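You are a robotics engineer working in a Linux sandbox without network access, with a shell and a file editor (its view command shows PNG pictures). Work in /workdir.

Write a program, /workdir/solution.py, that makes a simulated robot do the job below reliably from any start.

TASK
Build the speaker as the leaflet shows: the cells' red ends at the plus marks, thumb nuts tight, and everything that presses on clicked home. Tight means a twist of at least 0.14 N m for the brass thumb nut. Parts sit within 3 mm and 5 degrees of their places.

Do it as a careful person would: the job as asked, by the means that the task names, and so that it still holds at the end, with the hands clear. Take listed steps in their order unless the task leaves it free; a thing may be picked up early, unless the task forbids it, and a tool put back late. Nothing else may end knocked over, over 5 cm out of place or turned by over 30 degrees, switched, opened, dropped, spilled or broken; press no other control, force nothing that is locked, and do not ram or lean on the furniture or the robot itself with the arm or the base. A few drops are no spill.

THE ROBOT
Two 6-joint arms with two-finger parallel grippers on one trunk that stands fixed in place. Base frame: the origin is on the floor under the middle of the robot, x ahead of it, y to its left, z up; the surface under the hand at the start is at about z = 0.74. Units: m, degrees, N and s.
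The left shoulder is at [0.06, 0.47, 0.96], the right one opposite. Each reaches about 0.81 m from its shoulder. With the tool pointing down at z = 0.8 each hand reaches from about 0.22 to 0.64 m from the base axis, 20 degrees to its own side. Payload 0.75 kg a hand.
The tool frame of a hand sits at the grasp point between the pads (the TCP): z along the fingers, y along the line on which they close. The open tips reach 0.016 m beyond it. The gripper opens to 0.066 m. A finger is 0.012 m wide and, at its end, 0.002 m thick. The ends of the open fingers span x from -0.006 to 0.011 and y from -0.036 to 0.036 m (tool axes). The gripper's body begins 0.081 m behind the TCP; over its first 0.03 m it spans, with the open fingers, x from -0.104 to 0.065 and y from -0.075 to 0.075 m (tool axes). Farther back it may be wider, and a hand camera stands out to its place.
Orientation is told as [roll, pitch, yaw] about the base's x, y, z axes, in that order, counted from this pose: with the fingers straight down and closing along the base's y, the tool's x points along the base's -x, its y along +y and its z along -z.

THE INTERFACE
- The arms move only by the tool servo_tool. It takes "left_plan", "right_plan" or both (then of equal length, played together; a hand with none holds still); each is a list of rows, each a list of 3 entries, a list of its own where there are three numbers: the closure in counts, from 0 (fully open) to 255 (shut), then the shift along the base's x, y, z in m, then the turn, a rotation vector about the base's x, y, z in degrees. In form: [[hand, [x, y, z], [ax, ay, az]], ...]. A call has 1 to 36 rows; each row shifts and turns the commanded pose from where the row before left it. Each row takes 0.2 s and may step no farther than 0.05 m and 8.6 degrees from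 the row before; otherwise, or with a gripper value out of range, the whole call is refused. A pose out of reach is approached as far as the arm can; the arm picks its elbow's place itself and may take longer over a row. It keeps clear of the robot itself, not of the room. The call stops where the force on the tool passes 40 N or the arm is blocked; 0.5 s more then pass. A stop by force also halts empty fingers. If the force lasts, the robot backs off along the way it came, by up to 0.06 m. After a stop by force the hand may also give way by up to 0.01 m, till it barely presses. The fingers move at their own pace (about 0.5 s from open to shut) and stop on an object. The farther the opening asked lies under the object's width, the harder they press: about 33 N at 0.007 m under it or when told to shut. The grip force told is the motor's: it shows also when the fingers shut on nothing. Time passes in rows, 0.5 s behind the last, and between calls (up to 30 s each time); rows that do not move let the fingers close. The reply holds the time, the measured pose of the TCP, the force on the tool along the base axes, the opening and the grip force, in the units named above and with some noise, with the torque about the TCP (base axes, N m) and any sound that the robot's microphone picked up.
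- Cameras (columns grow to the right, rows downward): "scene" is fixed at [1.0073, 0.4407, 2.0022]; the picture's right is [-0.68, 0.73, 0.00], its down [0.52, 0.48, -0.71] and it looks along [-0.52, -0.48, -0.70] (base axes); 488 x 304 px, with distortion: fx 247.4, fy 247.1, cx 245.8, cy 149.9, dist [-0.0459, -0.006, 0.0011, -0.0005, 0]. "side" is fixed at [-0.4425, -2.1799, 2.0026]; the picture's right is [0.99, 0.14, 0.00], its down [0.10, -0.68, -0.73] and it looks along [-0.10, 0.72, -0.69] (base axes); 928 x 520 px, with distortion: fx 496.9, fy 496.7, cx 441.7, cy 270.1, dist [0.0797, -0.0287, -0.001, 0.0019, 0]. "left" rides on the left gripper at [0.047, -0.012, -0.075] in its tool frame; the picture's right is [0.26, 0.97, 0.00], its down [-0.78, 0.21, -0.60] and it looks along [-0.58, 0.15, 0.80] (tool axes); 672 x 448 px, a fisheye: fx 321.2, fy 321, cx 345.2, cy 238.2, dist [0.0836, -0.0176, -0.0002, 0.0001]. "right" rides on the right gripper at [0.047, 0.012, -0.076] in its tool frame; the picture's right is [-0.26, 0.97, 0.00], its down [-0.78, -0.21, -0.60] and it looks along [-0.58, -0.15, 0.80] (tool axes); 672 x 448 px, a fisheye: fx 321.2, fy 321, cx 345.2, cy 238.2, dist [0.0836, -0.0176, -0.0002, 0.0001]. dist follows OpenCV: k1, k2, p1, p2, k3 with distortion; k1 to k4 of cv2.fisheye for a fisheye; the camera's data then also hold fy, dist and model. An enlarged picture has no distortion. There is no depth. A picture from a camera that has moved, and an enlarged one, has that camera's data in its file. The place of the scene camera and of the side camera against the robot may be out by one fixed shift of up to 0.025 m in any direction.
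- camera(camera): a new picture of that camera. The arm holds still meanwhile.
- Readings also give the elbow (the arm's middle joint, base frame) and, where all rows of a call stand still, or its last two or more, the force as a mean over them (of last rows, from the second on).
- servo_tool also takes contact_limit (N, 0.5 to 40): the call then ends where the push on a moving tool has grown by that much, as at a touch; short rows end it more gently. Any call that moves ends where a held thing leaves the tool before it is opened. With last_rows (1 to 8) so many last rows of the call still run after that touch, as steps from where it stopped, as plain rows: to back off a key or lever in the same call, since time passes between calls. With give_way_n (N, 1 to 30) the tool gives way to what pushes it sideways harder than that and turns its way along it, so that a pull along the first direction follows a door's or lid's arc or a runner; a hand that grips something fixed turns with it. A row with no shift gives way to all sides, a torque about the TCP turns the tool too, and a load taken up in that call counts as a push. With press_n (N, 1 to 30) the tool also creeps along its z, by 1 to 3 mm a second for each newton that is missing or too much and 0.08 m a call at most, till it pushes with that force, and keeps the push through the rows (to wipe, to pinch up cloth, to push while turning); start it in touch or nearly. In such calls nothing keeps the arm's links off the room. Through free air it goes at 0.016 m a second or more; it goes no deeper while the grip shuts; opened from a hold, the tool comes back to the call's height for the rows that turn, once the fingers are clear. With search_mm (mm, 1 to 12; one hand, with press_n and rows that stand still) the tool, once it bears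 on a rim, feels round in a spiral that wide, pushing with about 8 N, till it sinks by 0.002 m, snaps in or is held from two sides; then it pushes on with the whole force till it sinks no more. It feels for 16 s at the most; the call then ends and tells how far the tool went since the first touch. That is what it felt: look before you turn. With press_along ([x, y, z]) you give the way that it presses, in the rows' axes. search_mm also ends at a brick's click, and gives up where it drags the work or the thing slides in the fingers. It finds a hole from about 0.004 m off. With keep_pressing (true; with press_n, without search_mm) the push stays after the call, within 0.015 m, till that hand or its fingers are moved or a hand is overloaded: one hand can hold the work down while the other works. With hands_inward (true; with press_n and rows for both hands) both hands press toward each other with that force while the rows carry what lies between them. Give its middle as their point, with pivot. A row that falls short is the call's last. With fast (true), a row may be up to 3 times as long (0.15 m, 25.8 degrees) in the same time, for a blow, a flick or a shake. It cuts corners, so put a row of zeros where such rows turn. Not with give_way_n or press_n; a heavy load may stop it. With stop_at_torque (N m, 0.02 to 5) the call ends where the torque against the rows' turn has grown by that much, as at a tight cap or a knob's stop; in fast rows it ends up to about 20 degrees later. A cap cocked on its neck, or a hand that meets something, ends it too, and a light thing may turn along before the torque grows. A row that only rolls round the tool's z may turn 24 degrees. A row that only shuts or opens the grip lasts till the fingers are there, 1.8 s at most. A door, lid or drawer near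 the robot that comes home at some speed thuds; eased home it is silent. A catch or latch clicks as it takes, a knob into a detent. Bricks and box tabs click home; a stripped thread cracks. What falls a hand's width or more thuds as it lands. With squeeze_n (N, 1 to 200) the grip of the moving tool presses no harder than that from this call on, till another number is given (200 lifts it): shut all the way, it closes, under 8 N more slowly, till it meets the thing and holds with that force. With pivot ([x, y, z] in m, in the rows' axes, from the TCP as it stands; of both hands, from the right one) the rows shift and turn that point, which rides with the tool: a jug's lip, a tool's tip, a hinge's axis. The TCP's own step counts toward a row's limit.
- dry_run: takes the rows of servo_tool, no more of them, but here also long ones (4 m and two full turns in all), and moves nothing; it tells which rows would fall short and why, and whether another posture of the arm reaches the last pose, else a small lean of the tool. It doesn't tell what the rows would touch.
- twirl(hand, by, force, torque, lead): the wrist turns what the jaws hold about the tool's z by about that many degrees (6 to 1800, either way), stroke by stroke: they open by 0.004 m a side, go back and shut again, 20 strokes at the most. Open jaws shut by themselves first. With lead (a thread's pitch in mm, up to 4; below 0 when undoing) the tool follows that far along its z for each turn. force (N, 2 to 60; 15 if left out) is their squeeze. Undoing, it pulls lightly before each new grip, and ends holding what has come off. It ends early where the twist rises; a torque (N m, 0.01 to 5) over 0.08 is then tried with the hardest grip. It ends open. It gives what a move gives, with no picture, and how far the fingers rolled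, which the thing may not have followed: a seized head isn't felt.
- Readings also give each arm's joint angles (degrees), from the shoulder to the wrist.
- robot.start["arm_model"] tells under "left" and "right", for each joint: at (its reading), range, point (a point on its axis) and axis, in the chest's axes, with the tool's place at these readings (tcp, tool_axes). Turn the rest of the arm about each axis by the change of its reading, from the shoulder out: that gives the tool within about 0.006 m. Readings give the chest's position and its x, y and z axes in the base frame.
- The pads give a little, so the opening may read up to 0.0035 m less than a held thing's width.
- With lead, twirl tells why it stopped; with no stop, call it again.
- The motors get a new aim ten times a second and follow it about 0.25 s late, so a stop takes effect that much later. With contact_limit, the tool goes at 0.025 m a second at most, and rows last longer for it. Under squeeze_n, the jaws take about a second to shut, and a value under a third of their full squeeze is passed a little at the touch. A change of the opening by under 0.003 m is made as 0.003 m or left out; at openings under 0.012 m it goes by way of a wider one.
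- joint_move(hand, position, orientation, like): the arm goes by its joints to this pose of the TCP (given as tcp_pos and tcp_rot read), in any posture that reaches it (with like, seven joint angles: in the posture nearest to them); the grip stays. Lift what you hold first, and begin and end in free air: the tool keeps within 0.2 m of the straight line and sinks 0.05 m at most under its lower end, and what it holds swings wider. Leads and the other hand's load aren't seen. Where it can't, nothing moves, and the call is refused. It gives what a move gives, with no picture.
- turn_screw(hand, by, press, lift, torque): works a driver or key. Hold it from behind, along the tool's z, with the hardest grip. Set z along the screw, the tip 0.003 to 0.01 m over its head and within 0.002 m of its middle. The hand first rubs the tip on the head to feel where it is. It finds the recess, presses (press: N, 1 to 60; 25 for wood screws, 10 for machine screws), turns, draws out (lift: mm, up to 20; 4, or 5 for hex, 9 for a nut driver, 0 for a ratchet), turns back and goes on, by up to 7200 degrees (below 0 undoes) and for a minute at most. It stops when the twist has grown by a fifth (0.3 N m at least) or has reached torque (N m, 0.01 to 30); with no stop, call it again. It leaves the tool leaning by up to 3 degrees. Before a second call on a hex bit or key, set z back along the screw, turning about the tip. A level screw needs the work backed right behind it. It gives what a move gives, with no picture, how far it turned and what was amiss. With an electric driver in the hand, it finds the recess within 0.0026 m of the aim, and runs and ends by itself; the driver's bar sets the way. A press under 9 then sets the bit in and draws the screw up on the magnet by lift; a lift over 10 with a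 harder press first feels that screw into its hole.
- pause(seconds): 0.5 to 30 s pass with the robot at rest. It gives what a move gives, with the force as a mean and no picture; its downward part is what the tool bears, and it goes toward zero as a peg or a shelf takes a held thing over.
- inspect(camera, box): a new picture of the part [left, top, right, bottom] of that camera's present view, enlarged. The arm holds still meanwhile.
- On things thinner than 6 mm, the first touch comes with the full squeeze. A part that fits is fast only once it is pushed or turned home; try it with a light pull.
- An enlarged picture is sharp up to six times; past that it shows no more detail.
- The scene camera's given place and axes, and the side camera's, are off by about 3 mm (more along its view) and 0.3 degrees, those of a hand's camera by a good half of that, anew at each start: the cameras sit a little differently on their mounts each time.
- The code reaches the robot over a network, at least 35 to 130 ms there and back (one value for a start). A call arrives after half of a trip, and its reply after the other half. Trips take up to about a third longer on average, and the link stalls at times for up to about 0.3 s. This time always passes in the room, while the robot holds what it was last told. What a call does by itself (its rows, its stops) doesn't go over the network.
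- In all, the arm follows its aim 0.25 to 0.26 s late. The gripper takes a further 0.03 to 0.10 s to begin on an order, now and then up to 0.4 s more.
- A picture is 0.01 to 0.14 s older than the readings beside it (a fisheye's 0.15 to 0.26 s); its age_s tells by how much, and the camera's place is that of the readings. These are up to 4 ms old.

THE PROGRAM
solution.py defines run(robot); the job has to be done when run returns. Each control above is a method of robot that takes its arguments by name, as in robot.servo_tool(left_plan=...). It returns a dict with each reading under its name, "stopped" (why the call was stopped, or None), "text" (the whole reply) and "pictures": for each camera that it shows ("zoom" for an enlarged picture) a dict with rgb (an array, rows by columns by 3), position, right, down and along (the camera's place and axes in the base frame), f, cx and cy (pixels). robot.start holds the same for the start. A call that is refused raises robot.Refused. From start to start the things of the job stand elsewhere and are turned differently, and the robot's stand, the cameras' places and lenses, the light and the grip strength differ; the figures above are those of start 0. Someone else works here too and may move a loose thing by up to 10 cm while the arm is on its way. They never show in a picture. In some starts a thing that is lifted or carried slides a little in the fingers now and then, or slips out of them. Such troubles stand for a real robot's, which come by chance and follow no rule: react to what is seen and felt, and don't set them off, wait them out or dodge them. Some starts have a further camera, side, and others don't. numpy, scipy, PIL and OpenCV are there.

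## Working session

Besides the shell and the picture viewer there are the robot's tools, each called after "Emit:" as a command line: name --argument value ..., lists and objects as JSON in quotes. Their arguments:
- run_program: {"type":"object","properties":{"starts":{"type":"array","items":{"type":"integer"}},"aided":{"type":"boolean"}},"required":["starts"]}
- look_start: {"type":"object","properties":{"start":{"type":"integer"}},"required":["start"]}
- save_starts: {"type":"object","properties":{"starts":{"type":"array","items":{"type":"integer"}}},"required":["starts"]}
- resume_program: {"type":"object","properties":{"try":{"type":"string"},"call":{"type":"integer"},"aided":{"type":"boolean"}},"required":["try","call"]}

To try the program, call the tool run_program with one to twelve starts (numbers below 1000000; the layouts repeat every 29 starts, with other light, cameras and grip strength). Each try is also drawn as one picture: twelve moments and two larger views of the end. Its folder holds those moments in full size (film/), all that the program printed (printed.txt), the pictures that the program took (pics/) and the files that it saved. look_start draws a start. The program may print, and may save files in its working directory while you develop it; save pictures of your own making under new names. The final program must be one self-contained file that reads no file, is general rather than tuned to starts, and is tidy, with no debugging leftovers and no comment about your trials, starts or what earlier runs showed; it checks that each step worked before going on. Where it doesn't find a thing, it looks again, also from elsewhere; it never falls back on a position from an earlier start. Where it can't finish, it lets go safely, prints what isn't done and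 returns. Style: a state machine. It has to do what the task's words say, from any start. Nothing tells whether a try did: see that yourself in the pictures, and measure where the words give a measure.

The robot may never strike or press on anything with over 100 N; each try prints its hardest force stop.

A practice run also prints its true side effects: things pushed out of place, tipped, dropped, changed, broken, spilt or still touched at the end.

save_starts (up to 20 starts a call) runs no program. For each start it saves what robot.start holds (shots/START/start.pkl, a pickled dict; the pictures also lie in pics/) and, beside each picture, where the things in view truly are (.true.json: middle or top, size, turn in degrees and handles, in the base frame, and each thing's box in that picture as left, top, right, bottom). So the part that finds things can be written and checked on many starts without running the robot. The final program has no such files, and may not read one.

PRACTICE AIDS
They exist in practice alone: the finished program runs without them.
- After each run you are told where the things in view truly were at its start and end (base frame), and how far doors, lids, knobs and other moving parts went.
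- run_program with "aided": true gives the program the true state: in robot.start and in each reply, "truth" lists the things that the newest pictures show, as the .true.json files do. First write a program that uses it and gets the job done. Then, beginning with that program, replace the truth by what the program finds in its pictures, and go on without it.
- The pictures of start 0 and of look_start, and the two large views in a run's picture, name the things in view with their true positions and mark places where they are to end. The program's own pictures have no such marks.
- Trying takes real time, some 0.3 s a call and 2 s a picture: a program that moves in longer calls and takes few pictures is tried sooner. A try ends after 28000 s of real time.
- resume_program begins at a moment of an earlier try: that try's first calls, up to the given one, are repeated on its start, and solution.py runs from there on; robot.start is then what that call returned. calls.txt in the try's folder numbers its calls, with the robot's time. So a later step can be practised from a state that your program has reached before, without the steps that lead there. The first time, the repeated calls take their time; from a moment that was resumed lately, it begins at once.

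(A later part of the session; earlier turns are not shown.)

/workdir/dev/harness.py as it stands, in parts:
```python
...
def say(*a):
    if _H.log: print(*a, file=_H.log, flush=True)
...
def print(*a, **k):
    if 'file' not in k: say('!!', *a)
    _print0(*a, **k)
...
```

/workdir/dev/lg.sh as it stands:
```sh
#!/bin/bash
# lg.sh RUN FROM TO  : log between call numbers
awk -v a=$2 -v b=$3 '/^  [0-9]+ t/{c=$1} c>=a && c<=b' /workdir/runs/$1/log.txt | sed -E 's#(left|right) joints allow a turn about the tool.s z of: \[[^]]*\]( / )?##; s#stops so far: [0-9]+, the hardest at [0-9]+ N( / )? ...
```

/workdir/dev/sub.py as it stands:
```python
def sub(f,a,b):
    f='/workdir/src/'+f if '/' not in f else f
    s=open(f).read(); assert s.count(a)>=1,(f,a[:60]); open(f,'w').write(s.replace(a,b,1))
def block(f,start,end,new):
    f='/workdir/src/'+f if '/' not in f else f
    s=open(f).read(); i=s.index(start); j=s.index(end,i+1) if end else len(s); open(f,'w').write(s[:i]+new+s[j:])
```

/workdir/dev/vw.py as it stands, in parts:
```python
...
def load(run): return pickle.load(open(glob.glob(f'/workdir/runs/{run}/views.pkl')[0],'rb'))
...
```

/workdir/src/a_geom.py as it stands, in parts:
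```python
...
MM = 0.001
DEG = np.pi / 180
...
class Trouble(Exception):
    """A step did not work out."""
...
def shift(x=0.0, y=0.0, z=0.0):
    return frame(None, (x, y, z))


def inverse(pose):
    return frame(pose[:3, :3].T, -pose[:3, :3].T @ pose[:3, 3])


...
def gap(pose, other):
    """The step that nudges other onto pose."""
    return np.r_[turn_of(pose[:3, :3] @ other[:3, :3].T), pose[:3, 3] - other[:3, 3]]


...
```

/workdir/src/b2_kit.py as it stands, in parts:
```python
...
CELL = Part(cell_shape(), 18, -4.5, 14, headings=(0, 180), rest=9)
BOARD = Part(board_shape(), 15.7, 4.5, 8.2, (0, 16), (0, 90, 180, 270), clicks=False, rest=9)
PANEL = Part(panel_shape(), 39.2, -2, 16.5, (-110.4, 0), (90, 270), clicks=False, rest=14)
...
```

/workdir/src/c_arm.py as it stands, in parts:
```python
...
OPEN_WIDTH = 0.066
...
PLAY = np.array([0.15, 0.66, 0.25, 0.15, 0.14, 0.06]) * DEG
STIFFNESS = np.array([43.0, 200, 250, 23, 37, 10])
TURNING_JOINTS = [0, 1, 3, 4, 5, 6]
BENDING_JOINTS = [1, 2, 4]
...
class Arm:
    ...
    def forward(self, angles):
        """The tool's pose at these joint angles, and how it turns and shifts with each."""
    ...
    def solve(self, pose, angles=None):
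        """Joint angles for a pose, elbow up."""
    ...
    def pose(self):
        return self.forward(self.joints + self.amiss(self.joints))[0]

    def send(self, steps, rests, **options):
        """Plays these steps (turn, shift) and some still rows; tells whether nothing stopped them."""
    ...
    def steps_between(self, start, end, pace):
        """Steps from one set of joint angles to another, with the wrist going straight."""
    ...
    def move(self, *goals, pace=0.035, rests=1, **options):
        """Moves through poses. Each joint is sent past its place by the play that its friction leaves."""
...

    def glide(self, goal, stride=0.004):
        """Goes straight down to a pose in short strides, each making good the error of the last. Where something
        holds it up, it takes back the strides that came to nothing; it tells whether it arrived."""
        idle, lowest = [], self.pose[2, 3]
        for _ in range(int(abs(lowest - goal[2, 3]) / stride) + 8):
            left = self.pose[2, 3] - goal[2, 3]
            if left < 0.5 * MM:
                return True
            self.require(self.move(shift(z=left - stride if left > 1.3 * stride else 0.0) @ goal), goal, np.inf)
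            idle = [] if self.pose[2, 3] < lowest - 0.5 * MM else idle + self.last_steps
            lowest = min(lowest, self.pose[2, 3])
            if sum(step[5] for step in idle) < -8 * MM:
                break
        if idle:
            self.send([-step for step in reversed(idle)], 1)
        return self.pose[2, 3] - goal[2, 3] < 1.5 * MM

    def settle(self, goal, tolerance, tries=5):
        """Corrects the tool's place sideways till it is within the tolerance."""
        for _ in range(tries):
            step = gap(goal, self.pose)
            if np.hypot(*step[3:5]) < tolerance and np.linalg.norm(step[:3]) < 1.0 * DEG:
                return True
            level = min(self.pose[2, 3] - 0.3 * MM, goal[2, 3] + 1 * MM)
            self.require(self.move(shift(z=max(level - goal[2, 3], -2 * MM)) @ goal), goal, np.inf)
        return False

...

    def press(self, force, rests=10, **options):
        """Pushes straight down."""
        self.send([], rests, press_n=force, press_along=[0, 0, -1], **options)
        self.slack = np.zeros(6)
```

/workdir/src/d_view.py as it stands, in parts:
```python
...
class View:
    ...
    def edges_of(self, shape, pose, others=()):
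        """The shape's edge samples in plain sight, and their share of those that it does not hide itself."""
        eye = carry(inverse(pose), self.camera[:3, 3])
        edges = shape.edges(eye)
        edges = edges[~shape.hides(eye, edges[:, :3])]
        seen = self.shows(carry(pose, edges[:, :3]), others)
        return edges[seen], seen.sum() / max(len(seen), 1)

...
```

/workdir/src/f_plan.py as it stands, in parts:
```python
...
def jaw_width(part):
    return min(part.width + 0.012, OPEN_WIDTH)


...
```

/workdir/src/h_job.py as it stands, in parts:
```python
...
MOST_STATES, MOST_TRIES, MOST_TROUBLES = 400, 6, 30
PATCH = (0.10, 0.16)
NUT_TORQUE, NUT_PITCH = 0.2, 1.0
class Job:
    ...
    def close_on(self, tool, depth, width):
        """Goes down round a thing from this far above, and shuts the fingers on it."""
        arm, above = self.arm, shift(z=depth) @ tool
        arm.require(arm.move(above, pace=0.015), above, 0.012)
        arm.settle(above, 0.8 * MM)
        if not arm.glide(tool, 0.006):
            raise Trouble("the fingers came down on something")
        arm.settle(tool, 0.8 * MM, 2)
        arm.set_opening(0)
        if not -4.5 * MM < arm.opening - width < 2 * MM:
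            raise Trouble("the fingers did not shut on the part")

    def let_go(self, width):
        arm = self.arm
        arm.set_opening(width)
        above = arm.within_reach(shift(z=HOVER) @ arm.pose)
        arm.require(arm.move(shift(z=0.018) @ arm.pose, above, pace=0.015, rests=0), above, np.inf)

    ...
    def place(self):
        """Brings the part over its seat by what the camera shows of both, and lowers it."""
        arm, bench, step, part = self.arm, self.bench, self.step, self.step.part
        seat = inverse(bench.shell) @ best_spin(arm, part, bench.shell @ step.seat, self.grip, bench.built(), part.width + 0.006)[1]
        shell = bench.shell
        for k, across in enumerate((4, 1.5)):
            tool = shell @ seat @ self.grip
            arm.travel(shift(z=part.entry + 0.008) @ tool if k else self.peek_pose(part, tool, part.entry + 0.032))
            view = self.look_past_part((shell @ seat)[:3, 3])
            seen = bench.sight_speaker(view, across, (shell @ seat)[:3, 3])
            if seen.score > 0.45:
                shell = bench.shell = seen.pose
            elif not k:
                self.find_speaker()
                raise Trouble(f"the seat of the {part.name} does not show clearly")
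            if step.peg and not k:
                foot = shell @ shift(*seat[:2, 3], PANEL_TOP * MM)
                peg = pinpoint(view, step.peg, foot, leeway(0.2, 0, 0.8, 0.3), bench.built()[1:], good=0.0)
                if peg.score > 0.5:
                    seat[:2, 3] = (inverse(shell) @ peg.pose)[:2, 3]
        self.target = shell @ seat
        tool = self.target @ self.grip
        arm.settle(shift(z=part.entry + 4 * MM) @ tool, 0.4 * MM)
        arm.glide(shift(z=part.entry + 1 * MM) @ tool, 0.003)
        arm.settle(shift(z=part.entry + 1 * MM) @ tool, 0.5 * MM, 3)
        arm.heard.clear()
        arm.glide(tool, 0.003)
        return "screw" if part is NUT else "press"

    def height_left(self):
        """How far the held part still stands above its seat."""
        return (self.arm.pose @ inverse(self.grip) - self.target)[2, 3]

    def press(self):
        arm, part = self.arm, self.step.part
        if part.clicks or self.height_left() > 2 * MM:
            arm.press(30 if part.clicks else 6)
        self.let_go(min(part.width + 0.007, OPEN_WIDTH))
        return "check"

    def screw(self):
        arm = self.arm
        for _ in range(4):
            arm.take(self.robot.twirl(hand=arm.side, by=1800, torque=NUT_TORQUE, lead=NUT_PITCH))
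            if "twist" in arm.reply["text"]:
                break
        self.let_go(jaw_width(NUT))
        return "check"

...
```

```bash
cd /workdir; dev/lg.sh 021_start19 3 20 200; dev/lg.sh 021_start19 36 50 200; python3 - <<'E'
import pickle,numpy as np
np.set_printoptions(precision=2,suppress=True,linewidth=200)
L=pickle.load(open('runs/021_start19/id.pkl','rb'))
for s in range(3):
    S=L[21*s:21*s+21]
    lead=np.array([l[1]-l[2] for l in S]); tau=np.array([-l[3]@l[4] for l in S]); ok=np.array([l[5] for l in S])
    print('set',s,ok.sum(),['%.0f r%.2f'%(np.polyfit(lead[ok,j],tau[ok,j],1)[0],np.corrcoef(lead[ok,j],tau[ok,j])[0,1]) for j in range(6)])
    for l in S[:6]: print(l[0],l[3][3:],(l[1]-l[2])*57.3,-l[3]@l[4],(l[6]-S[0][6])[:3,3]*1e3)
E
```

```text
 3 t6 l n6 d[-1.1 -1.3 -76.2] -> p[287.3 31.8 797.4] F[-0.4 -0.6 3.3] T[0.14 0.21 0.03] o0.0 g26 
 4 t7 l n2 d[3.2 0.1 -28.4] -> p[288. 32.1 769.4] F[0. 0.5 4.2] T[0.18 0.17 0.05] o0.0 g26 
 5 t8 l n2 d[3.1 -3.9 -1.8] -> p[289.7 32.5 764.6] F[-4.5 9.2 3.] T[0.16 0.15 0.07] o0.0 g26 
 6 t9 l n2 d[-0.3 -3.1 -3.] -> p[290.5 29.5 762.2] F[-4. 8.5 2.9] T[0.21 0.03 -0.09] o0.0 g26 
 7 t10 l n2 d[-0.9 1.1 -3.6] -> p[290.1 27.5 760.6] F[-1.4 2.2 2.6] T[0.23 0.02 -0.07] o0.0 g26 
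 8 t10 l n2 d[-0.2 3.1 -2.9] -> p[290. 28.7 759.1] F[-4. 6.8 3.9] T[-0.26 -0.05 0.07] o0.0 g26 
 9 t12 l n2 d[-0.8 2.2 -4.3] -> p[290. 28.7 759.1] F[-1.5 0.8 8.7] T[0.19 0.01 -0.02] o0.0 g26 
 10 t13 l n4 d[0.5 -3.7 6.8] -> p[290. 28.7 759.1] F[-3.9 7.2 4.1] T[-0.18 -0.17 -0.05] o0.0 g26 
 11 t14 l n4 d[-2. 3.9 -7.3] -> p[290. 28.7 759.1] F[-0.8 0.9 12.2] T[0.28 0.12 -0.04] o0.0 g26 
 12 t16 l n4 d[-2.1 4. -7.3] -> p[290.1 28.7 759.1] F[-2.3 3.2 17.3] T[0.12 0.01 0.03] o0.0 g25 
 13 t17 l n4 d[-2.1 4.1 -7.2] -> p[290.1 28.7 759.2] F[-2.6 4.7 23.2] T[-0.07 0.04 0.03] o0.0 g26 
 14 t18 l n4 d[-2.2 4.2 -7.1] -> p[290.1 28.7 759.2] F[-2.9 7.8 28.] T[-0.1 0.03 0.06] o0.0 g26 
 15 t19 l n4 d[-2.2 4.3 -7.] -> p[290.5 29.2 759.1] F[-1.6 1.5 -1.3] T[-0.16 -0.15 -0.02] o0.0 g0 stopped in row 4 (left hand): the force on the tool passed its limit at 42 N (the readings are from af
 16 t21 l n7 d[-12. 12.6 -33.8] -> p[290.8 28.9 759.1] F[-3.3 9.3 35.2] T[0.24 0.02 -0.15] o0.0 g0 
 17 t23 l n4 d[-0.4 0.5 9.5] -> p[290.4 28.9 759.1] F[5.3 -8.9 20.4] T[0.24 0.22 0.09] o0.0 g0 
 18 t24 l n5 d[8.9 2.1 -7.] -> p[290.6 28.7 759.] F[-3.4 4.6 34.4] T[0.46 0.14 -0.08] o0.0 g0 
 19 t26 l n5 d[3.9 2.6 9.] -> p[290.8 29.2 759.] F[2.9 -8.8 18.6] T[0.2 0.22 0.02] o0.0 g0 
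 20 t28 l n6 d[-17.3 -8.2 -8.6] -> p[290.7 29.1 759.2] F[-2.7 12.1 28.4] T[-0.08 0.09 0.12] o0.0 g0 
 36 t56 l n2 d[-1.1 -2.2 -29.9] -> p[289.5 30.5 768.5] F[-2.1 4.3 3.9] T[0.17 0.07 0.13] o0.0 g0 
 37 t57 l n2 d[0. -0.3 -3.7] -> p[289.3 30.9 763.9] F[-1.8 3.7 2.9] T[0.18 0.09 0.15] o0.0 g0 
 38 t58 l n2 d[-0.1 -0.1 -4.2] -> p[290.3 28.8 761.8] F[-1.2 1.8 3.9] T[0.14 0.09 0.18] o0.0 g0 
 39 t59 l n2 d[-1.4 1.2 -3.] -> p[290.8 29.3 760.7] F[-0.4 -0.4 4.6] T[0. 0.11 0.09] o0.0 g0 
 40 t60 l n2 d[-0.7 0.3 -2.8] -> p[290.9 29.3 760.7] F[-1.9 7.2 9.] T[-0.15 -0.03 -0.13] o0.0 g0 
 41 t62 l n4 d[1.4 -0.4 4.6] -> p[290.9 29.3 760.7] F[-1.6 2.9 4.6] T[-0.25 0.11 0.] o0.0 g0 
 42 t63 l n4 d[-2.5 4.9 -7.8] -> p[290.9 29.3 760.7] F[0.4 -3.8 9.1] T[0.21 0.07 0.07] o0.0 g0 
 43 t64 l n4 d[-2.6 5. -7.7] -> p[290.9 29.4 760.7] F[-0.8 1.9 13.8] T[-0.24 -0.09 -0.21] o0.0 g0 
 44 t66 l n4 d[-2.6 5.2 -7.6] -> p[291. 29.4 760.7] F[2.2 -2.6 22.9] T[0.17 0.06 0.05] o0.0 g0 
 45 t67 l n4 d[-2.7 5.3 -7.4] -> p[291. 29.5 760.7] F[0.7 1.7 26.2] T[-0.21 -0.14 -0.2] o0.0 g0 
 46 t68 l n4 d[-2.7 5.4 -7.3] -> p[291.1 29.6 760.7] F[1.3 -1.5 33.8] T[-0.12 -0.08 -0.21] o0.0 g0 
 47 t70 l n6 d[-1.2 -13.9 18.3] -> p[290.9 29.5 760.8] F[8.1 -11.5 14.8] T[0.1 0.03 0.21] o0.0 g0 
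 48 t71 l n4 d[4.7 -1.1 -0.2] -> p[290.9 29.3 760.8] F[1.5 -1.8 20.8] T[0.13 0.16 0.12] o0.0 g0 
 49 t73 l n5 d[7.6 13.6 -10.5] -> p[291.1 29.5 760.6] F[-1.8 -0.1 26.6] T[0. -0.03 -0.13] o0.0 g0 
 50 t74 l n5 d[-15.8 -6.7 -0.9] -> p[290.9 29.5 760.8] F[5.2 -5.7 27.2] T[0.13 0.09 0.26] o0.0 g0 
set 0 20 ['78 r0.93', '222 r0.95', '351 r0.76', '42 r0.77', '146 r0.81', '8 r0.58']
('F', 0) [-3.9  7.2  4.1] [ 0.06 -0.02  0.03 -0.19 -0.05  0.18] [-0.12  0.63 -1.81  0.06 -1.39  0.05] [0. 0. 0.]
('F', 5) [-0.8  0.9 12.2] [ 0.07  0.7   0.31 -0.21 -0.04  0.24] [-0.19  5.53  2.25 -0.01 -0.53  0.04] [ 0.  0. -0.]
('F', 10) [-2.3  3.2 17.3] [ 0.06  1.37  0.69 -0.16 -0.15  0.23] [-0.25  7.72  2.67 -0.07 -0.88 -0.03] [0.1  0.01 0.  ]
('F', 15) [-2.6  4.7 23.2] [ 0.06  2.09  0.96 -0.13 -0.15  0.17] [-0.04 10.51  3.72 -0.1  -1.02 -0.03] [0.1 0.  0.1]
('F', 20) [-2.9  7.8 28. ] [ 0.05  2.74  1.38 -0.11 -0.33  0.21] [ 0.57 12.35  3.85  0.07 -1.58 -0.06] [0.1 0.  0.1]
('F', 25) [-1.6  1.5 -1.3] [ 0.12  3.45  1.64 -0.13 -0.36  0.4 ] [-0.38 -0.85 -0.88 -0.06 -0.2   0.02] [ 0.5   0.51 -0.  ]
set 1 21 ['62 r0.93', '244 r0.97', '288 r0.91', '44 r0.79', '52 r0.38', '16 r0.74']
('F', 0) [-1.6  2.9  4.6] [-0.03 -0.02  0.04  0.09 -0.09 -0.1 ] [-0.04  1.81  0.09 -0.13 -0.21 -0.1 ] [0. 0. 0.]
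('F', 5) [ 0.4 -3.8  9.1] [-0.03  0.69  0.34  0.58  0.09 -0.1 ] [-0.63  5.01  3.63  0.37  0.73  0.  ] [0. 0. 0.]
('F', 10) [-0.8  1.9 13.8] [0.09 1.39 0.76 0.38 0.15 0.37] [-0.12  6.67  3.05  0.6   0.25  0.12] [-0.    0.11  0.  ]
('F', 15) [ 2.2 -2.6 22.9] [0.09 2.11 1.02 0.96 0.41 0.19] [ 0.42 11.78  7.09  1.1   0.84  0.01] [ 0.1  0.1 -0. ]
('F', 20) [ 0.7  1.7 26.2] [0.15 2.81 1.4  1.08 0.48 0.29] [ 0.5  12.93  6.57  1.27  0.54  0.13] [ 0.11  0.2  -0.  ]
('F', 25) [ 1.3 -1.5 33.8] [0.19 3.52 1.7  1.48 0.66 0.21] [ 0.02 17.22  9.72  1.62  1.27  0.16] [ 0.2  0.3 -0. ]
set 2 21 ['69 r0.97', '245 r0.97', '314 r0.91', '34 r0.70', '86 r0.82', '8 r0.71']
('F', 0) [-3.4 -4.8  1.1] [-0.02 -0.    0.05  0.09 -0.14  0.09] [-0.11 -0.46 -1.98  0.01 -0.84 -0.07] [0. 0. 0.]
('F', 5) [-1.4 -1.9  7.9] [-0.01  0.63  0.32 -0.15  0.24  0.3 ] [-0.09  3.13  0.92 -0.08 -0.14 -0.  ] [ 0.3  0.1 -0.1]
('F', 10) [ 2.5  2.  13.5] [ 0.07  1.28  0.57 -0.48  0.5   0.68] [ 0.39  6.49  4.26 -0.09  0.86  0.1 ] [ 0.59 -0.29 -0.2 ]
('F', 15) [-0.2  1.1 16.1] [ 0.15  1.9   0.91 -0.9   0.62  1.  ] [-0.35  7.73  4.45 -0.23  0.97  0.11] [ 0.69 -0.4  -0.19]
('F', 20) [ 1.8  3.1 22. ] [ 0.06  2.55  1.19 -0.75  0.92  0.59] [ 0.03 10.78  6.85 -0.52  1.53 -0.02] [ 0.7  -0.39 -0.2 ]
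('F', 25) [ 0.7  1.3 29. ] [ 0.04  3.18  1.51 -0.84  1.14  0.51] [ 0.09 13.59  7.7  -0.59  1.47 -0.07] [ 0.69 -0.4  -0.29]
```

```bash
cd /workdir; grep -n STATE runs/018_start8/log.txt | tail -5;  tail -24 runs/018_start8/log.txt | cut -c1-170; python3 dev/vw.py 018_start8 "[-2,-1]" 500 2
```

```text
406:STATE press call 261 step 0 cell left t349 real385
410:STATE check call 264 step 0 cell left t353 real391
414:STATE choose call 267 step 0 cell left t357 real394
416:STATE pick call 267 step 1 cell left t357 real394
437:STATE recover call 285 step 1 cell left t377 real422
STATE pick call 267 step 1 cell left t357 real394
  268 t359 servo l n4 d[0. 0. 0.] -> p[443.1  27.3 849.1] F[ 1.8 -3.3  2.9] T[ 0.28  0.16 -0.03] o29.9 g0 left joints allow a turn about the tool's z of: [170.0, -170.0] 
  269 t361 servo l n9 d[103.7 229.8  23.4] -> p[546.2 259.5 871.8] F[-14.3   4.6  -0.7] T[ 0.03 -0.24  0.04] o29.9 g0 left joints allow a turn about the tool's z of: [110
  270 t363 servo l n5 d[ -1.6  -1.8 -67.9] -> p[544.4 257.2 806.4] F[ 1.4 -0.3  3. ] T[0.01 0.3  0.  ] o29.9 g0 left joints allow a turn about the tool's z of: [110.0, -2
 view 44 left call 271 (563.3 236.0 811.7 | 1.0 -6.0 -77.6)
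   pin cell s0.80 a0.80 sh1.00 t1.00 (564.2 245.5 750.8 | 0.0 -0.2 96.3) d[ 0.3   0.03 -0.43 -0.46 -1.77 -2.85]
  272 t364 servo l n4 d[  0.4   8.8 -31.1] -> p[544.6 263.6 776.4] F[ 2.1 -0.8  3.3] T[ 0.19  0.28 -0.05] o29.9 g0 left joints allow a turn about the tool's z of: [110.0,
  273 t365 servo l n2 d[ 3.4  0.4 11.6] -> p[544.  266.3 773.5] F[13.8 -5.7 -3.4] T[ 0.11  0.17 -0.02] o29.9 g0 left joints allow a turn about the tool's z of: [110.0, -2
  274 t366 servo l n2 d[-1.5 -3.2 -1.5] -> p[542.7 263.6 773.9] F[ 1.7 -0.1 -2.4] T[-0.03 -0.25  0.04] o29.9 g0 left joints allow a turn about the tool's z of: [110.0, -2
  275 t367 servo l n2 d[2.2 2.8 0.4] -> p[543.1 266.1 773.8] F[-4.1  1.8 -1.6] T[-0.09 -0.08  0.03] o29.9 g0 left joints allow a turn about the tool's z of: [110.0, -230.
  276 t368 servo l n2 d[ 1.6 -3.3  1.6] -> p[545.5 264.1 776. ] F[-1.8  0.8 -2.1] T[ 0.14  0.14 -0.06] o29.9 g0 left joints allow a turn about the tool's z of: [110.0, -2
  277 t369 servo l n2 d[-2.3  3.   1.2] -> p[544.9 265.2 775.5] F[ 5.4 -1.7 -4.9] T[-0.16 -0.15  0.07] o29.9 g0 left joints allow a turn about the tool's z of: [110.0, -2
  278 t370 servo l n2 d[ -5.    0.2 -18.6] -> p[543.5 263.7 770. ] F[ 2.8 -0.4  3.2] T[ 0.14  0.23 -0.08] o29.9 g0 left joints allow a turn about the tool's z of: [110.0,
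  279 t371 servo l n2 d[ 3.   1.7 -4.7] -> p[543.7 264.9 764.5] F[-12.3   4.4   4.4] T[-0.05  0.05  0.04] o29.9 g0 left joints allow a turn about the tool's z of: [110.0,
  280 t372 servo l n2 d[-2.9 -0.6 -7.1] -> p[544.1 264.  762.4] F[-0.1  0.9  9.8] T[ 0.27  0.05 -0.01] o29.4 g0 left joints allow a turn about the tool's z of: [110.0, -2
  281 t373 servo l n2 d[-0.4  1.5 -3.4] -> p[544.3 264.  762.3] F[-4.7  1.9 13.6] T[0.18 0.07 0.05] o29.4 g0 left joints allow a turn about the tool's z of: [110.0, -230.
  282 t374 servo l n2 d[-0.5  0.9 -3. ] -> p[544.9 264.  762. ] F[ 1.9 -0.6 17.1] T[ 0.26 -0.09  0.05] o29.1 g0 left joints allow a turn about the tool's z of: [110.0, -2
  283 t375 servo l n2 d[-1.2  0.8 -1.5] -> p[544.8 263.9 762.1] F[-8.1  1.7 16.4] T[ 0.12 -0.58  0.12] o29.4 g0 left joints allow a turn about the tool's z of: [110.0, -2
  284 t376 servo l n2 d[-1.1  1.1 -2.9] -> p[545.  263.9 762.5] F[-11.3   4.2  18.3] T[ 0.02 -0.64  0.08] o29.4 g0 left joints allow a turn about the tool's z of: [110.0,
  285 t377 servo l n5 d[ 3.1 -4.2 10.7] -> p[545.3 263.8 762.1] F[ 6.8 -2.3 10.8] T[ 0.29 -0.05  0.01] o29.4 g0 left joints allow a turn about the tool's z of: [110.0, -2
!! pick: the fingers came down on something
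STATE recover call 285 step 1 cell left t377 real422
!! Not done: cell, amplifier board, front panel, thumb nut, thumb nut, thumb nut, thumb nut, driver, driver, grille, grille, tweeter, tweeter, volume knob, green cap, whi
!! calls 285 pics 45 sim 377 real 422
```

View /tmp/a.png

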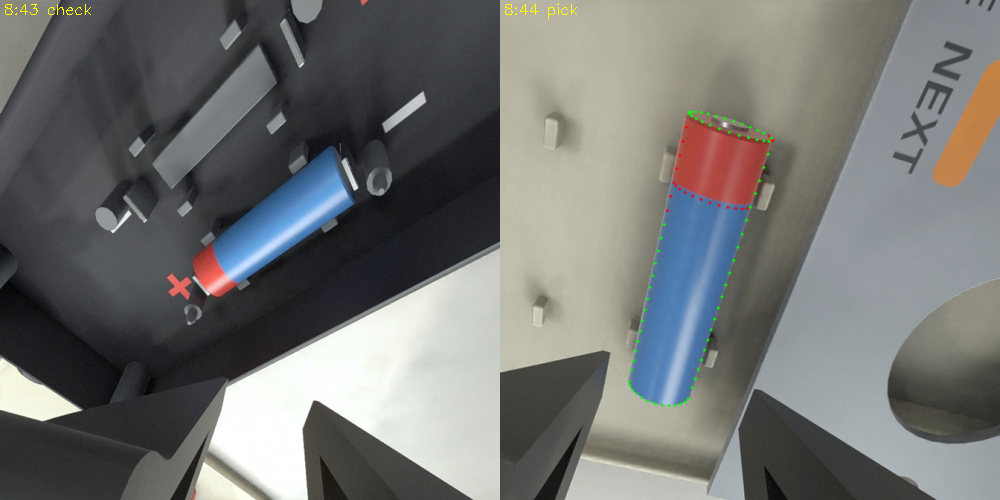

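```bash
cd /workdir; python3 - <<'E'
import sys; sys.path.insert(0,'dev')
from sub import *
sub('c_arm.py','STIFFNESS = np.array([43.0, 200, 250, 23, 37, 10])','STIFFNESS = np.array([65.0, 245, 290, 40, 75, 10])')
block('c_arm.py','    def glide(self','    def settle(','''    def glide(self, goal, stride=0.004):
        """Goes straight down to a pose in short strides, each making good the error of the last. Where something
        holds it up, it takes back the strides that came to nothing; it tells how much of the way is left."""
        idle, lowest = [], self.pose[2, 3]
        for _ in range(int(abs(lowest - goal[2, 3]) / stride) + 8):
            left = self.pose[2, 3] - goal[2, 3]
            if left < 0.5 * MM:
                break
            if not self.move(shift(z=left - stride if left > 1.3 * stride else 0.0) @ goal):
                return left
            idle = [] if self.pose[2, 3] < lowest - 0.7 * MM else idle + self.last_steps
            lowest = min(lowest, self.pose[2, 3])
            if self.lift > TOUCH_FORCE or sum(step[5] for step in idle) < -8 * MM:
                break
        if idle:
            self.send([-step for step in reversed(idle)], 1)
        return self.pose[2, 3] - goal[2, 3]

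''')
block('c_arm.py','    def press(self',None,'''    def bear_down(self, force, aside=(0.0, 0.0), rests=2):
        """Sends the soft joints so far past their places that the tool pushes straight down with this force, and
        to one side as far as it is asked."""
        jacobian = self.forward(self.joints)[1]
        aim = self.joints - force * jacobian[5] / STIFFNESS + np.linalg.solve(jacobian, np.r_[0, 0, 0, aside, 0])
        free = self.send(self.steps_between(self.joints + self.slack, aim, 0.005), rests)
        self.slack = (aim - self.joints) * free
        return free
''')
sub('c_arm.py','TURNING_JOINTS =','TOUCH_FORCE = 8.0\nTURNING_JOINTS =')
sub('d_view.py','''        """The shape's edge samples in plain sight, and their share of those that it does not hide itself."""''','''        """The shape's edge samples in plain sight, and their share of those that it does not hide itself (of 150,
        where it has more)."""''')
sub('d_view.py','seen.sum() / max(len(seen), 1)','seen.sum() / np.clip(len(seen), 1, 150)')
sub('f_plan.py','return min(part.width + 0.012, OPEN_WIDTH)','return min(part.width + (0.009 if part is CELL else 0.012), OPEN_WIDTH)')
sub('b2_kit.py','(0, 90, 180, 270), clicks=False, rest=9)','(0, 90, 180, 270), rest=9)')
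sub('h_job.py','''        if not arm.glide(tool, 0.006):
            raise Trouble("the fingers came down on something")
        arm.settle(tool, 0.8 * MM, 2)
''','''        left = arm.glide(tool, 0.006)
        if left > 3.5 * MM:
            raise Trouble("the fingers came down on something")
        if left < 1 * MM:
            arm.settle(tool, 1.0 * MM, 2)
''')
sub('h_job.py','''        arm.settle(shift(z=part.entry + 4 * MM) @ tool, 0.4 * MM)
        arm.glide(shift(z=part.entry + 1 * MM) @ tool, 0.003)
        arm.settle(shift(z=part.entry + 1 * MM) @ tool, 0.5 * MM, 3)
        arm.heard.clear()
        arm.glide(tool, 0.003)
''','''        arm.heard.clear()
        if arm.glide(shift(z=part.entry + 3 * MM) @ tool, 0.003) < 1 * MM:
            arm.settle(shift(z=part.entry + 3 * MM) @ tool, 0.5 * MM, 8)
        arm.glide(shift(z=-4 * MM) @ tool, 0.003)
''')
block('h_job.py','    def press(self):','    def screw(','''    def press(self):
        arm, part = self.arm, self.step.part
        for force in PRESS_FORCES if part.clicks else PRESS_FORCES[:1]:
            if "snap" in arm.heard or not arm.bear_down(force):
                break
            say('   left %.1f' % (self.height_left() / MM))
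        arm.bear_down(0)
        say('   left %.1f' % (self.height_left() / MM), 'miss', gap(self.arm.pose @ inverse(self.grip), self.target) / np.repeat([DEG, MM], 3))
        self.let_go(min(part.width + 0.007, OPEN_WIDTH))
        return "check"

''')
sub('h_job.py','PATCH = (0.10','PRESS_FORCES = (5, 9, 13, 17, 21, 25)\nPATCH = (0.10')
sub('h_job.py','''        arm = self.arm
        for _ in range(4):
''','''        arm = self.arm
        say('   left %.1f' % (self.height_left() / MM), 'miss', gap(self.arm.pose @ inverse(self.grip), self.target) / np.repeat([DEG, MM], 3))
        for _ in range(2):
''')
sub('h_job.py','''            if "twist" in arm.reply["text"]:''','''            say('   left %.1f' % (self.height_left() / MM))
            if "twist" in arm.reply["text"]:''')
E
echo '_H.stop=lambda j: j.state=="choose" and j.bench.steps[4].done' > dev/_stop.py; python3 dev/resume.py 018_start19 233 place; ./build.sh 900 dev/harness.py dev/_stop.py dev/_res.py
```

```text
1783 solution.py
```

Emit:
resume_program --try "018_start19" --call 233

```text
start 19: the program ran to its end; ended at 358 s after 34 calls; force stops 1, the hardest at 41 N; side effects: kit nut is still touched; picture: runs/022_start19/film.png
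truly, at the start (base frame, m): speaker shell middle [0.473, -0.011, 0.77], turned -86.0 degrees; amplifier board middle [0.305, 0.396, 0.77], turned -48.0 degrees; speaker front panel middle [0.499, 0.328, 0.76], turned -84.0 degrees; speaker driver middle [0.542, -0.258, 0.763], turned -89.0 degrees; speaker driver middle [0.543, -0.378, 0.763], turned -89.0 degrees; lithium cell middle [0.429, 0.251, 0.753], turned -84.0 degrees; lithium cell middle [0.381, 0.246, 0.753], turned -84.0 degrees; brass thumb nut middle [0.309, 0.336, 0.75], turned 96.0 degrees; brass thumb nut middle [0.315, 0.278, 0.75], turned 96.0 degrees; brass thumb nut middle [0.321, 0.221, 0.75], turned 96.0 degrees; round grille middle [0.457, -0.259, 0.752], turned 91.0 degrees; tweeter middle [0.399, -0.224, 0.755], turned 97.0 degrees; round grille middle [0.458, -0.379, 0.752], turned 91.0 degrees; tweeter middle [0.391, -0.39, 0.755], turned 91.0 degrees; volume knob middle [0.391, -0.32, 0.753], turned 91.0 degrees; green button cap middle [0.338, -0.376, 0.751], turned 91.0 degrees
truly, at the end (base frame, m): speaker shell middle [0.287, -0.003, 0.77], turned -90.0 degrees; amplifier board middle [0.287, -0.002, 0.784], turned -90.0 degrees; speaker front panel middle [0.284, -0.002, 0.802], turned -90.0 degrees; speaker driver middle [0.542, -0.258, 0.763], turned -89.0 degrees; speaker driver middle [0.543, -0.378, 0.763], turned -89.0 degrees; lithium cell middle [0.27, -0.003, 0.759], turned -91.0 degrees; lithium cell middle [0.305, -0.003, 0.76], turned -91.0 degrees; brass thumb nut middle [0.308, 0.337, 0.75], turned 96.0 degrees; brass thumb nut middle [0.314, 0.279, 0.75], turned 96.0 degrees; brass thumb nut middle [0.251, 0.106, 0.84], turned 76.0 degrees; round grille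 middle [0.457, -0.259, 0.752], turned 91.0 degrees; tweeter middle [0.399, -0.224, 0.755], turned 97.0 degrees; round grille middle [0.458, -0.379, 0.752], turned 91.0 degrees; tweeter middle [0.391, -0.39, 0.755], turned 91.0 degrees; volume knob middle [0.391, -0.32, 0.753], turned 91.0 degrees; green button cap middle [0.338, -0.376, 0.751], turned 91.0 degrees
lt()[1:], good=0.0)
  File "solution.py", line 1733, in pinpoint
    s = _pin0(view, shape, guess, spread, others, *a, **k); _rec(view, shape, s, guess, 'pin', others); return s
  File "solution.py", line 839, in pinpoint
    prior = covariance(shape, guess, spread, pivot)
  File "solution.py", line 829, in covariance
    matrix = np.linalg.inv(np.linalg.inv(matrix) + 1e8 * np.outer(axis, axis))
                           ~~~~~~~~~~~~~^^^^^^^^
    ainv = _umath_linalg.inv(a, signature=signature)
    raise LinAlgError("Singular matrix")
numpy.linalg.LinAlgError: Singular matrix

calls 267 pics 5 sim 358 real 359
```

```bash
cd /workdir; dev/lg.sh 022_start19 0 400 230; head -8 runs/022_start19/log.txt | cut -c1-200; python3 dev/vw.py 022_start19 "range(5)" 520 3
```

```text
STATE place call 233 step 3 front panel left t0 real295
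 234 t320 l n13 d[-151.4 -327.5 52.2] -> p[339.9 115.5 874.6] F[-7.3 8.5 -0.8] T[-0.08 -0.06 0.01] o37.7 g33 
 235 t321 l n4 d[-1. -0.7 -29.1] -> p[341.8 111.8 848.5] F[0.5 -0.7 2.1] T[0.36 0.08 -0.06] o37.7 g33 
 view 0 left call 236 (344.6 106.1 849.9 | 0.5 -0.8 -117.6)
 pin front panel s0.91 a0.91 sh0.83 t1.00 (340.7 -4.6 838.7 | -0.8 0.8 -91.1) d[-0.25 -0.55 -0.13 1.3 -0.12 2.24]
 pin shell s0.78 a0.78 sh0.57 t1.00 (290.9 -4.5 745.7 | 0.1 0.7 -90.9) d[-0.2 0.14 0.13 -0.45 -0.25 1.84]
 237 t322 l n4 d[-49.5 -1.9 34.5] -> p[292.9 111.5 872.3] F[6.9 -10.5 -3.3] T[0.36 0.04 -0.06] o37.7 g33 
 238 t324 l n5 d[-0.7 4.7 -59.3] -> p[291.9 115.2 823.1] F[-2.9 2.9 1.8] T[-0.07 -0.03 0.1] o37.7 g34 
 view 1 left call 239 (294.0 109.3 825.5 | -0.5 -0.7 110.1)
 pin front panel s0.94 a0.94 sh0.83 t1.00 (291.1 -1.5 814.1 | 0.0 0.7 -90.5) d[0.02 -0.16 -0.01 0.05 -0.16 -0.12]
 pin shell s0.53 a1.00 sh0.16 t0.70 (288.5 -4.4 746.6 | 0.1 0.7 -90.5) d[0.03 0.04 0.38 -2.38 0.04 0.82]
 240 t325 l n2 d[-2.8 -5.3 -1.8] -> p[288.8 114.1 819.8] F[-4.4 6.4 1.4] T[0.36 0.04 -0.09] o37.7 g33 
 241 t326 l n2 d[-0.8 2.3 -3.1] -> p[289.1 113.3 819.6] F[-0.2 1.3 2.2] T[0.29 -0.01 -0.08] o37.7 g33 
 242 t327 l n2 d[0.6 -0.9 -0.2] -> p[289.3 112.8 818.] F[-1. 1. 1.8] T[0.36 0.09 -0.07] o37.7 g33 
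 243 t328 l n2 d[-0.2 0.2 3.5] -> p[289.2 113. 817.9] F[2.3 -2.4 -2.1] T[0.04 -0.17 -0.09] o37.7 g33 
 244 t329 l n2 d[-1. 0.9 -7.9] -> p[287.9 113.3 815.2] F[0.8 -1.3 3.4] T[0.43 -0.11 -0.05] o37.7 g33 
 245 t330 l n2 d[2.7 -2.3 -1.3] -> p[288.4 112.3 814.6] F[-4.7 7.6 7.4] T[0.06 0.27 0.07] o37.7 g33 
 246 t331 l n2 d[-0.8 4. -4.8] -> p[289.1 111.7 814.5] F[-0.1 0.9 13.3] T[0.42 0.28 0.01] o37.7 g34 
 247 t332 l n3 d[-1.9 -1.7 6.2] -> p[289. 111.7 814.5] F[1.9 -3.2 5.3] T[0.3 -0.14 -0.05] o37.7 g33 
STATE press call 247 step 3 front panel left t332 real326
 248 t334 l n3 d[-1.2 -0.9 1.3] -> p[289. 111.8 814.5] F[2.2 -1.7 1.3] T[0.01 -0.34 -0.04] o37.7 g33 
 left 16.0
 249 t335 l n4 d[1.5 -2.2 4.6] -> p[288.3 112.2 814.5] F[-0.4 1.3 -2.2] T[-0.39 -0.29 0.02] o37.7 g33 
 left 15.8 miss [-0.22 0.06 -0.05 -0.65 -1.15 15.82]
 250 t336 l n4 d[0. 0. 0.] -> p[287.7 111.1 814.6] F[3.9 -6.9 -1.5] T[0.21 0.05 -0.03] o46.7 g0 
 251 t338 l n4 d[1.1 -1.6 51.2] -> p[287.8 111.5 860.2] F[2.6 -2. -5.6] T[-0.1 0.02 0.04] o46.7 g0 
STATE check call 251 step 3 front panel left t338 real335
 252 t341 l n13 d[1.2 -87.9 69.2] -> p[291.1 23.6 924.1] F[0.9 -1.6 -4.3] T[0.24 0.04 -0.06] o46.7 g0 
 view 2 left call 253 (291.9 19.9 925.0 | 7.0 -17.5 -71.9)
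STATE choose call 253 step 3 front panel left t341 real339
 plan left lean 0 spot None
STATE pick call 253 step 4 thumb nut left t341 real339
 254 t343 l n4 d[0. 0. 0.] -> p[291.2 21.6 926.5] F[1.5 -2. -4.6] T[-0.15 -0.08 0.03] o33.7 g0 
 255 t345 l n7 d[41.8 198.1 -57.5] -> p[331.5 216.9 877.5] F[6.6 -6.9 -3.1] T[-0.16 -0.15 -0.01] o33.7 g0 
 256 t346 l n6 d[-2.7 1. -79.6] -> p[330. 218.4 806.4] F[1. -0.9 4.] T[0.11 0.23 0.04] o33.7 g0 
 view 3 left call 257 (334.6 212.9 809.6 | 0.3 -0.1 14.2)
 pin thumb nut s0.99 a0.99 sh1.00 t1.00 (327.7 218.4 747.3 | -0.2 0.2 -40.0) d[-0.18 -0.15 0. -0.59 0.23 3.86]
 258 t348 l n4 d[-8.7 7. -29.6] -> p[321.7 225. 776.8] F[2.2 -0.7 3.5] T[0.17 0.16 0.01] o33.7 g0 
 259 t349 l n2 d[0.5 0.6 -6.2] -> p[321.2 224.5 771.] F[0.8 -1.9 3.6] T[0.23 0.12 -0.06] o33.7 g0 
 260 t350 l n2 d[3.5 -1.6 -4.7] -> p[320.9 226.9 764.] F[-4.6 4. 3.5] T[0.09 0.2 0.05] o33.7 g0 
 261 t351 l n2 d[-0.8 -1.1 -2.4] -> p[322.8 223.9 762.3] F[-2.6 1.6 3.6] T[0.08 0.03 -0.07] o33.7 g0 
 262 t352 l n2 d[-0.8 2. 2.1] -> p[321.9 224.7 762.2] F[1.2 -0.9 -1.1] T[-0.17 -0.12 0.09] o33.7 g0 
 263 t353 l n4 d[0. 0. 0.] -> p[321.5 225.4 762.4] F[-1.1 0.1 0.3] T[-0.18 -0.13 0.04] o20.8 g33 
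 264 t355 l n5 d[5. -5.4 52.2] -> p[323.2 224.9 806.4] F[0.2 -0.3 -7.1] T[-0.16 -0.09 0.02] o20.8 g33 
STATE place call 264 step 4 thumb nut left t355 real354
 265 t356 l n6 d[-74.4 -112.6 57.6] -> p[252. 110.2 871.5] F[-4.3 8.8 -0.3] T[-0.14 -0.15 -0.03] o20.8 g33 
 266 t358 l n4 d[0.2 3.8 -20.5] -> p[253.7 110.6 853.1] F[-0.9 2.4 2.3] T[0.11 -0.04 -0.06] o20.8 g33 
 view 4 left call 267 (256.0 105.2 855.4 | -0.5 -0.3 130.0)
 pin thumb nut s0.98 a0.98 sh0.81 t0.83 (256.5 104.6 838.0 | 0.1 1.2 -60.5) d[-0.74 -0.15 0. 0.33 -0.05 1.28]
 pin front panel s0.66 a0.66 sh0.46 t1.00 (278.4 -6.6 789.3 | 0.0 0.6 -90.5) d[0.06 -0.09 0.01 -10.17 -2.66 -0.72]
!! lt()[1:], good=0.0)
 File "solution.py", line 1733, in pinpoint
 s = _pin0(view, shape, guess, spread, others, *a, **k); _rec(view, shape, s, guess, 'pin', others); return s
 File "solution.py", line 839, in pinpoint
 prior = covariance(shape, guess, spread, pivot)
 File "solution.py", line 829, in covariance
 matrix = np.linalg.inv(np.linalg.inv(matrix) + 1e8 * np.outer(axis, axis))
 ~~~~~~~~~~~~~^^^^^^^^
 ainv = _umath_linalg.inv(a, signature=signature)
 raise LinAlgError("Singular matrix")
numpy.linalg.LinAlgError: Singular matrix

!! calls 267 pics 5 sim 358 real 359
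STATE place call 233 step 3 front panel left t0 real295
  234 t320 servo l n13 d[-151.4 -327.5   52.2] -> p[339.9 115.5 874.6] F[-7.3  8.5 -0.8] T[-0.08 -0.06  0.01] o37.7 g33 
  235 t321 servo l n4 d[ -1.   -0.7 -29.1] -> p[341.8 111.8 848.5] F[ 0.5 -0.7  2.1] T[ 0.36  0.08 -0.06] o37.7 g33 
 view 0 left call 236 (344.6 106.1 849.9 | 0.5 -0.8 -117.6)
   pin front panel s0.91 a0.91 sh0.83 t1.00 (340.7 -4.6 838.7 | -0.8 0.8 -91.1) d[-0.25 -0.55 -0.13  1.3  -0.12  2.24]
   pin shell s0.78 a0.78 sh0.57 t1.00 (290.9 -4.5 745.7 | 0.1 0.7 -90.9) d[-0.2   0.14  0.13 -0.45 -0.25  1.84]
  237 t322 servo l n4 d[-49.5  -1.9  34.5] -> p[292.9 111.5 872.3] F[  6.9 -10.5  -3.3] T[ 0.36  0.04 -0.06] o37.7 g33 
  238 t324 servo l n5 d[ -0.7   4.7 -59.3] -> p[291.9 115.2 823.1] F[-2.9  2.9  1.8] T[-0.07 -0.03  0.1 ] o37.7 g34 
```

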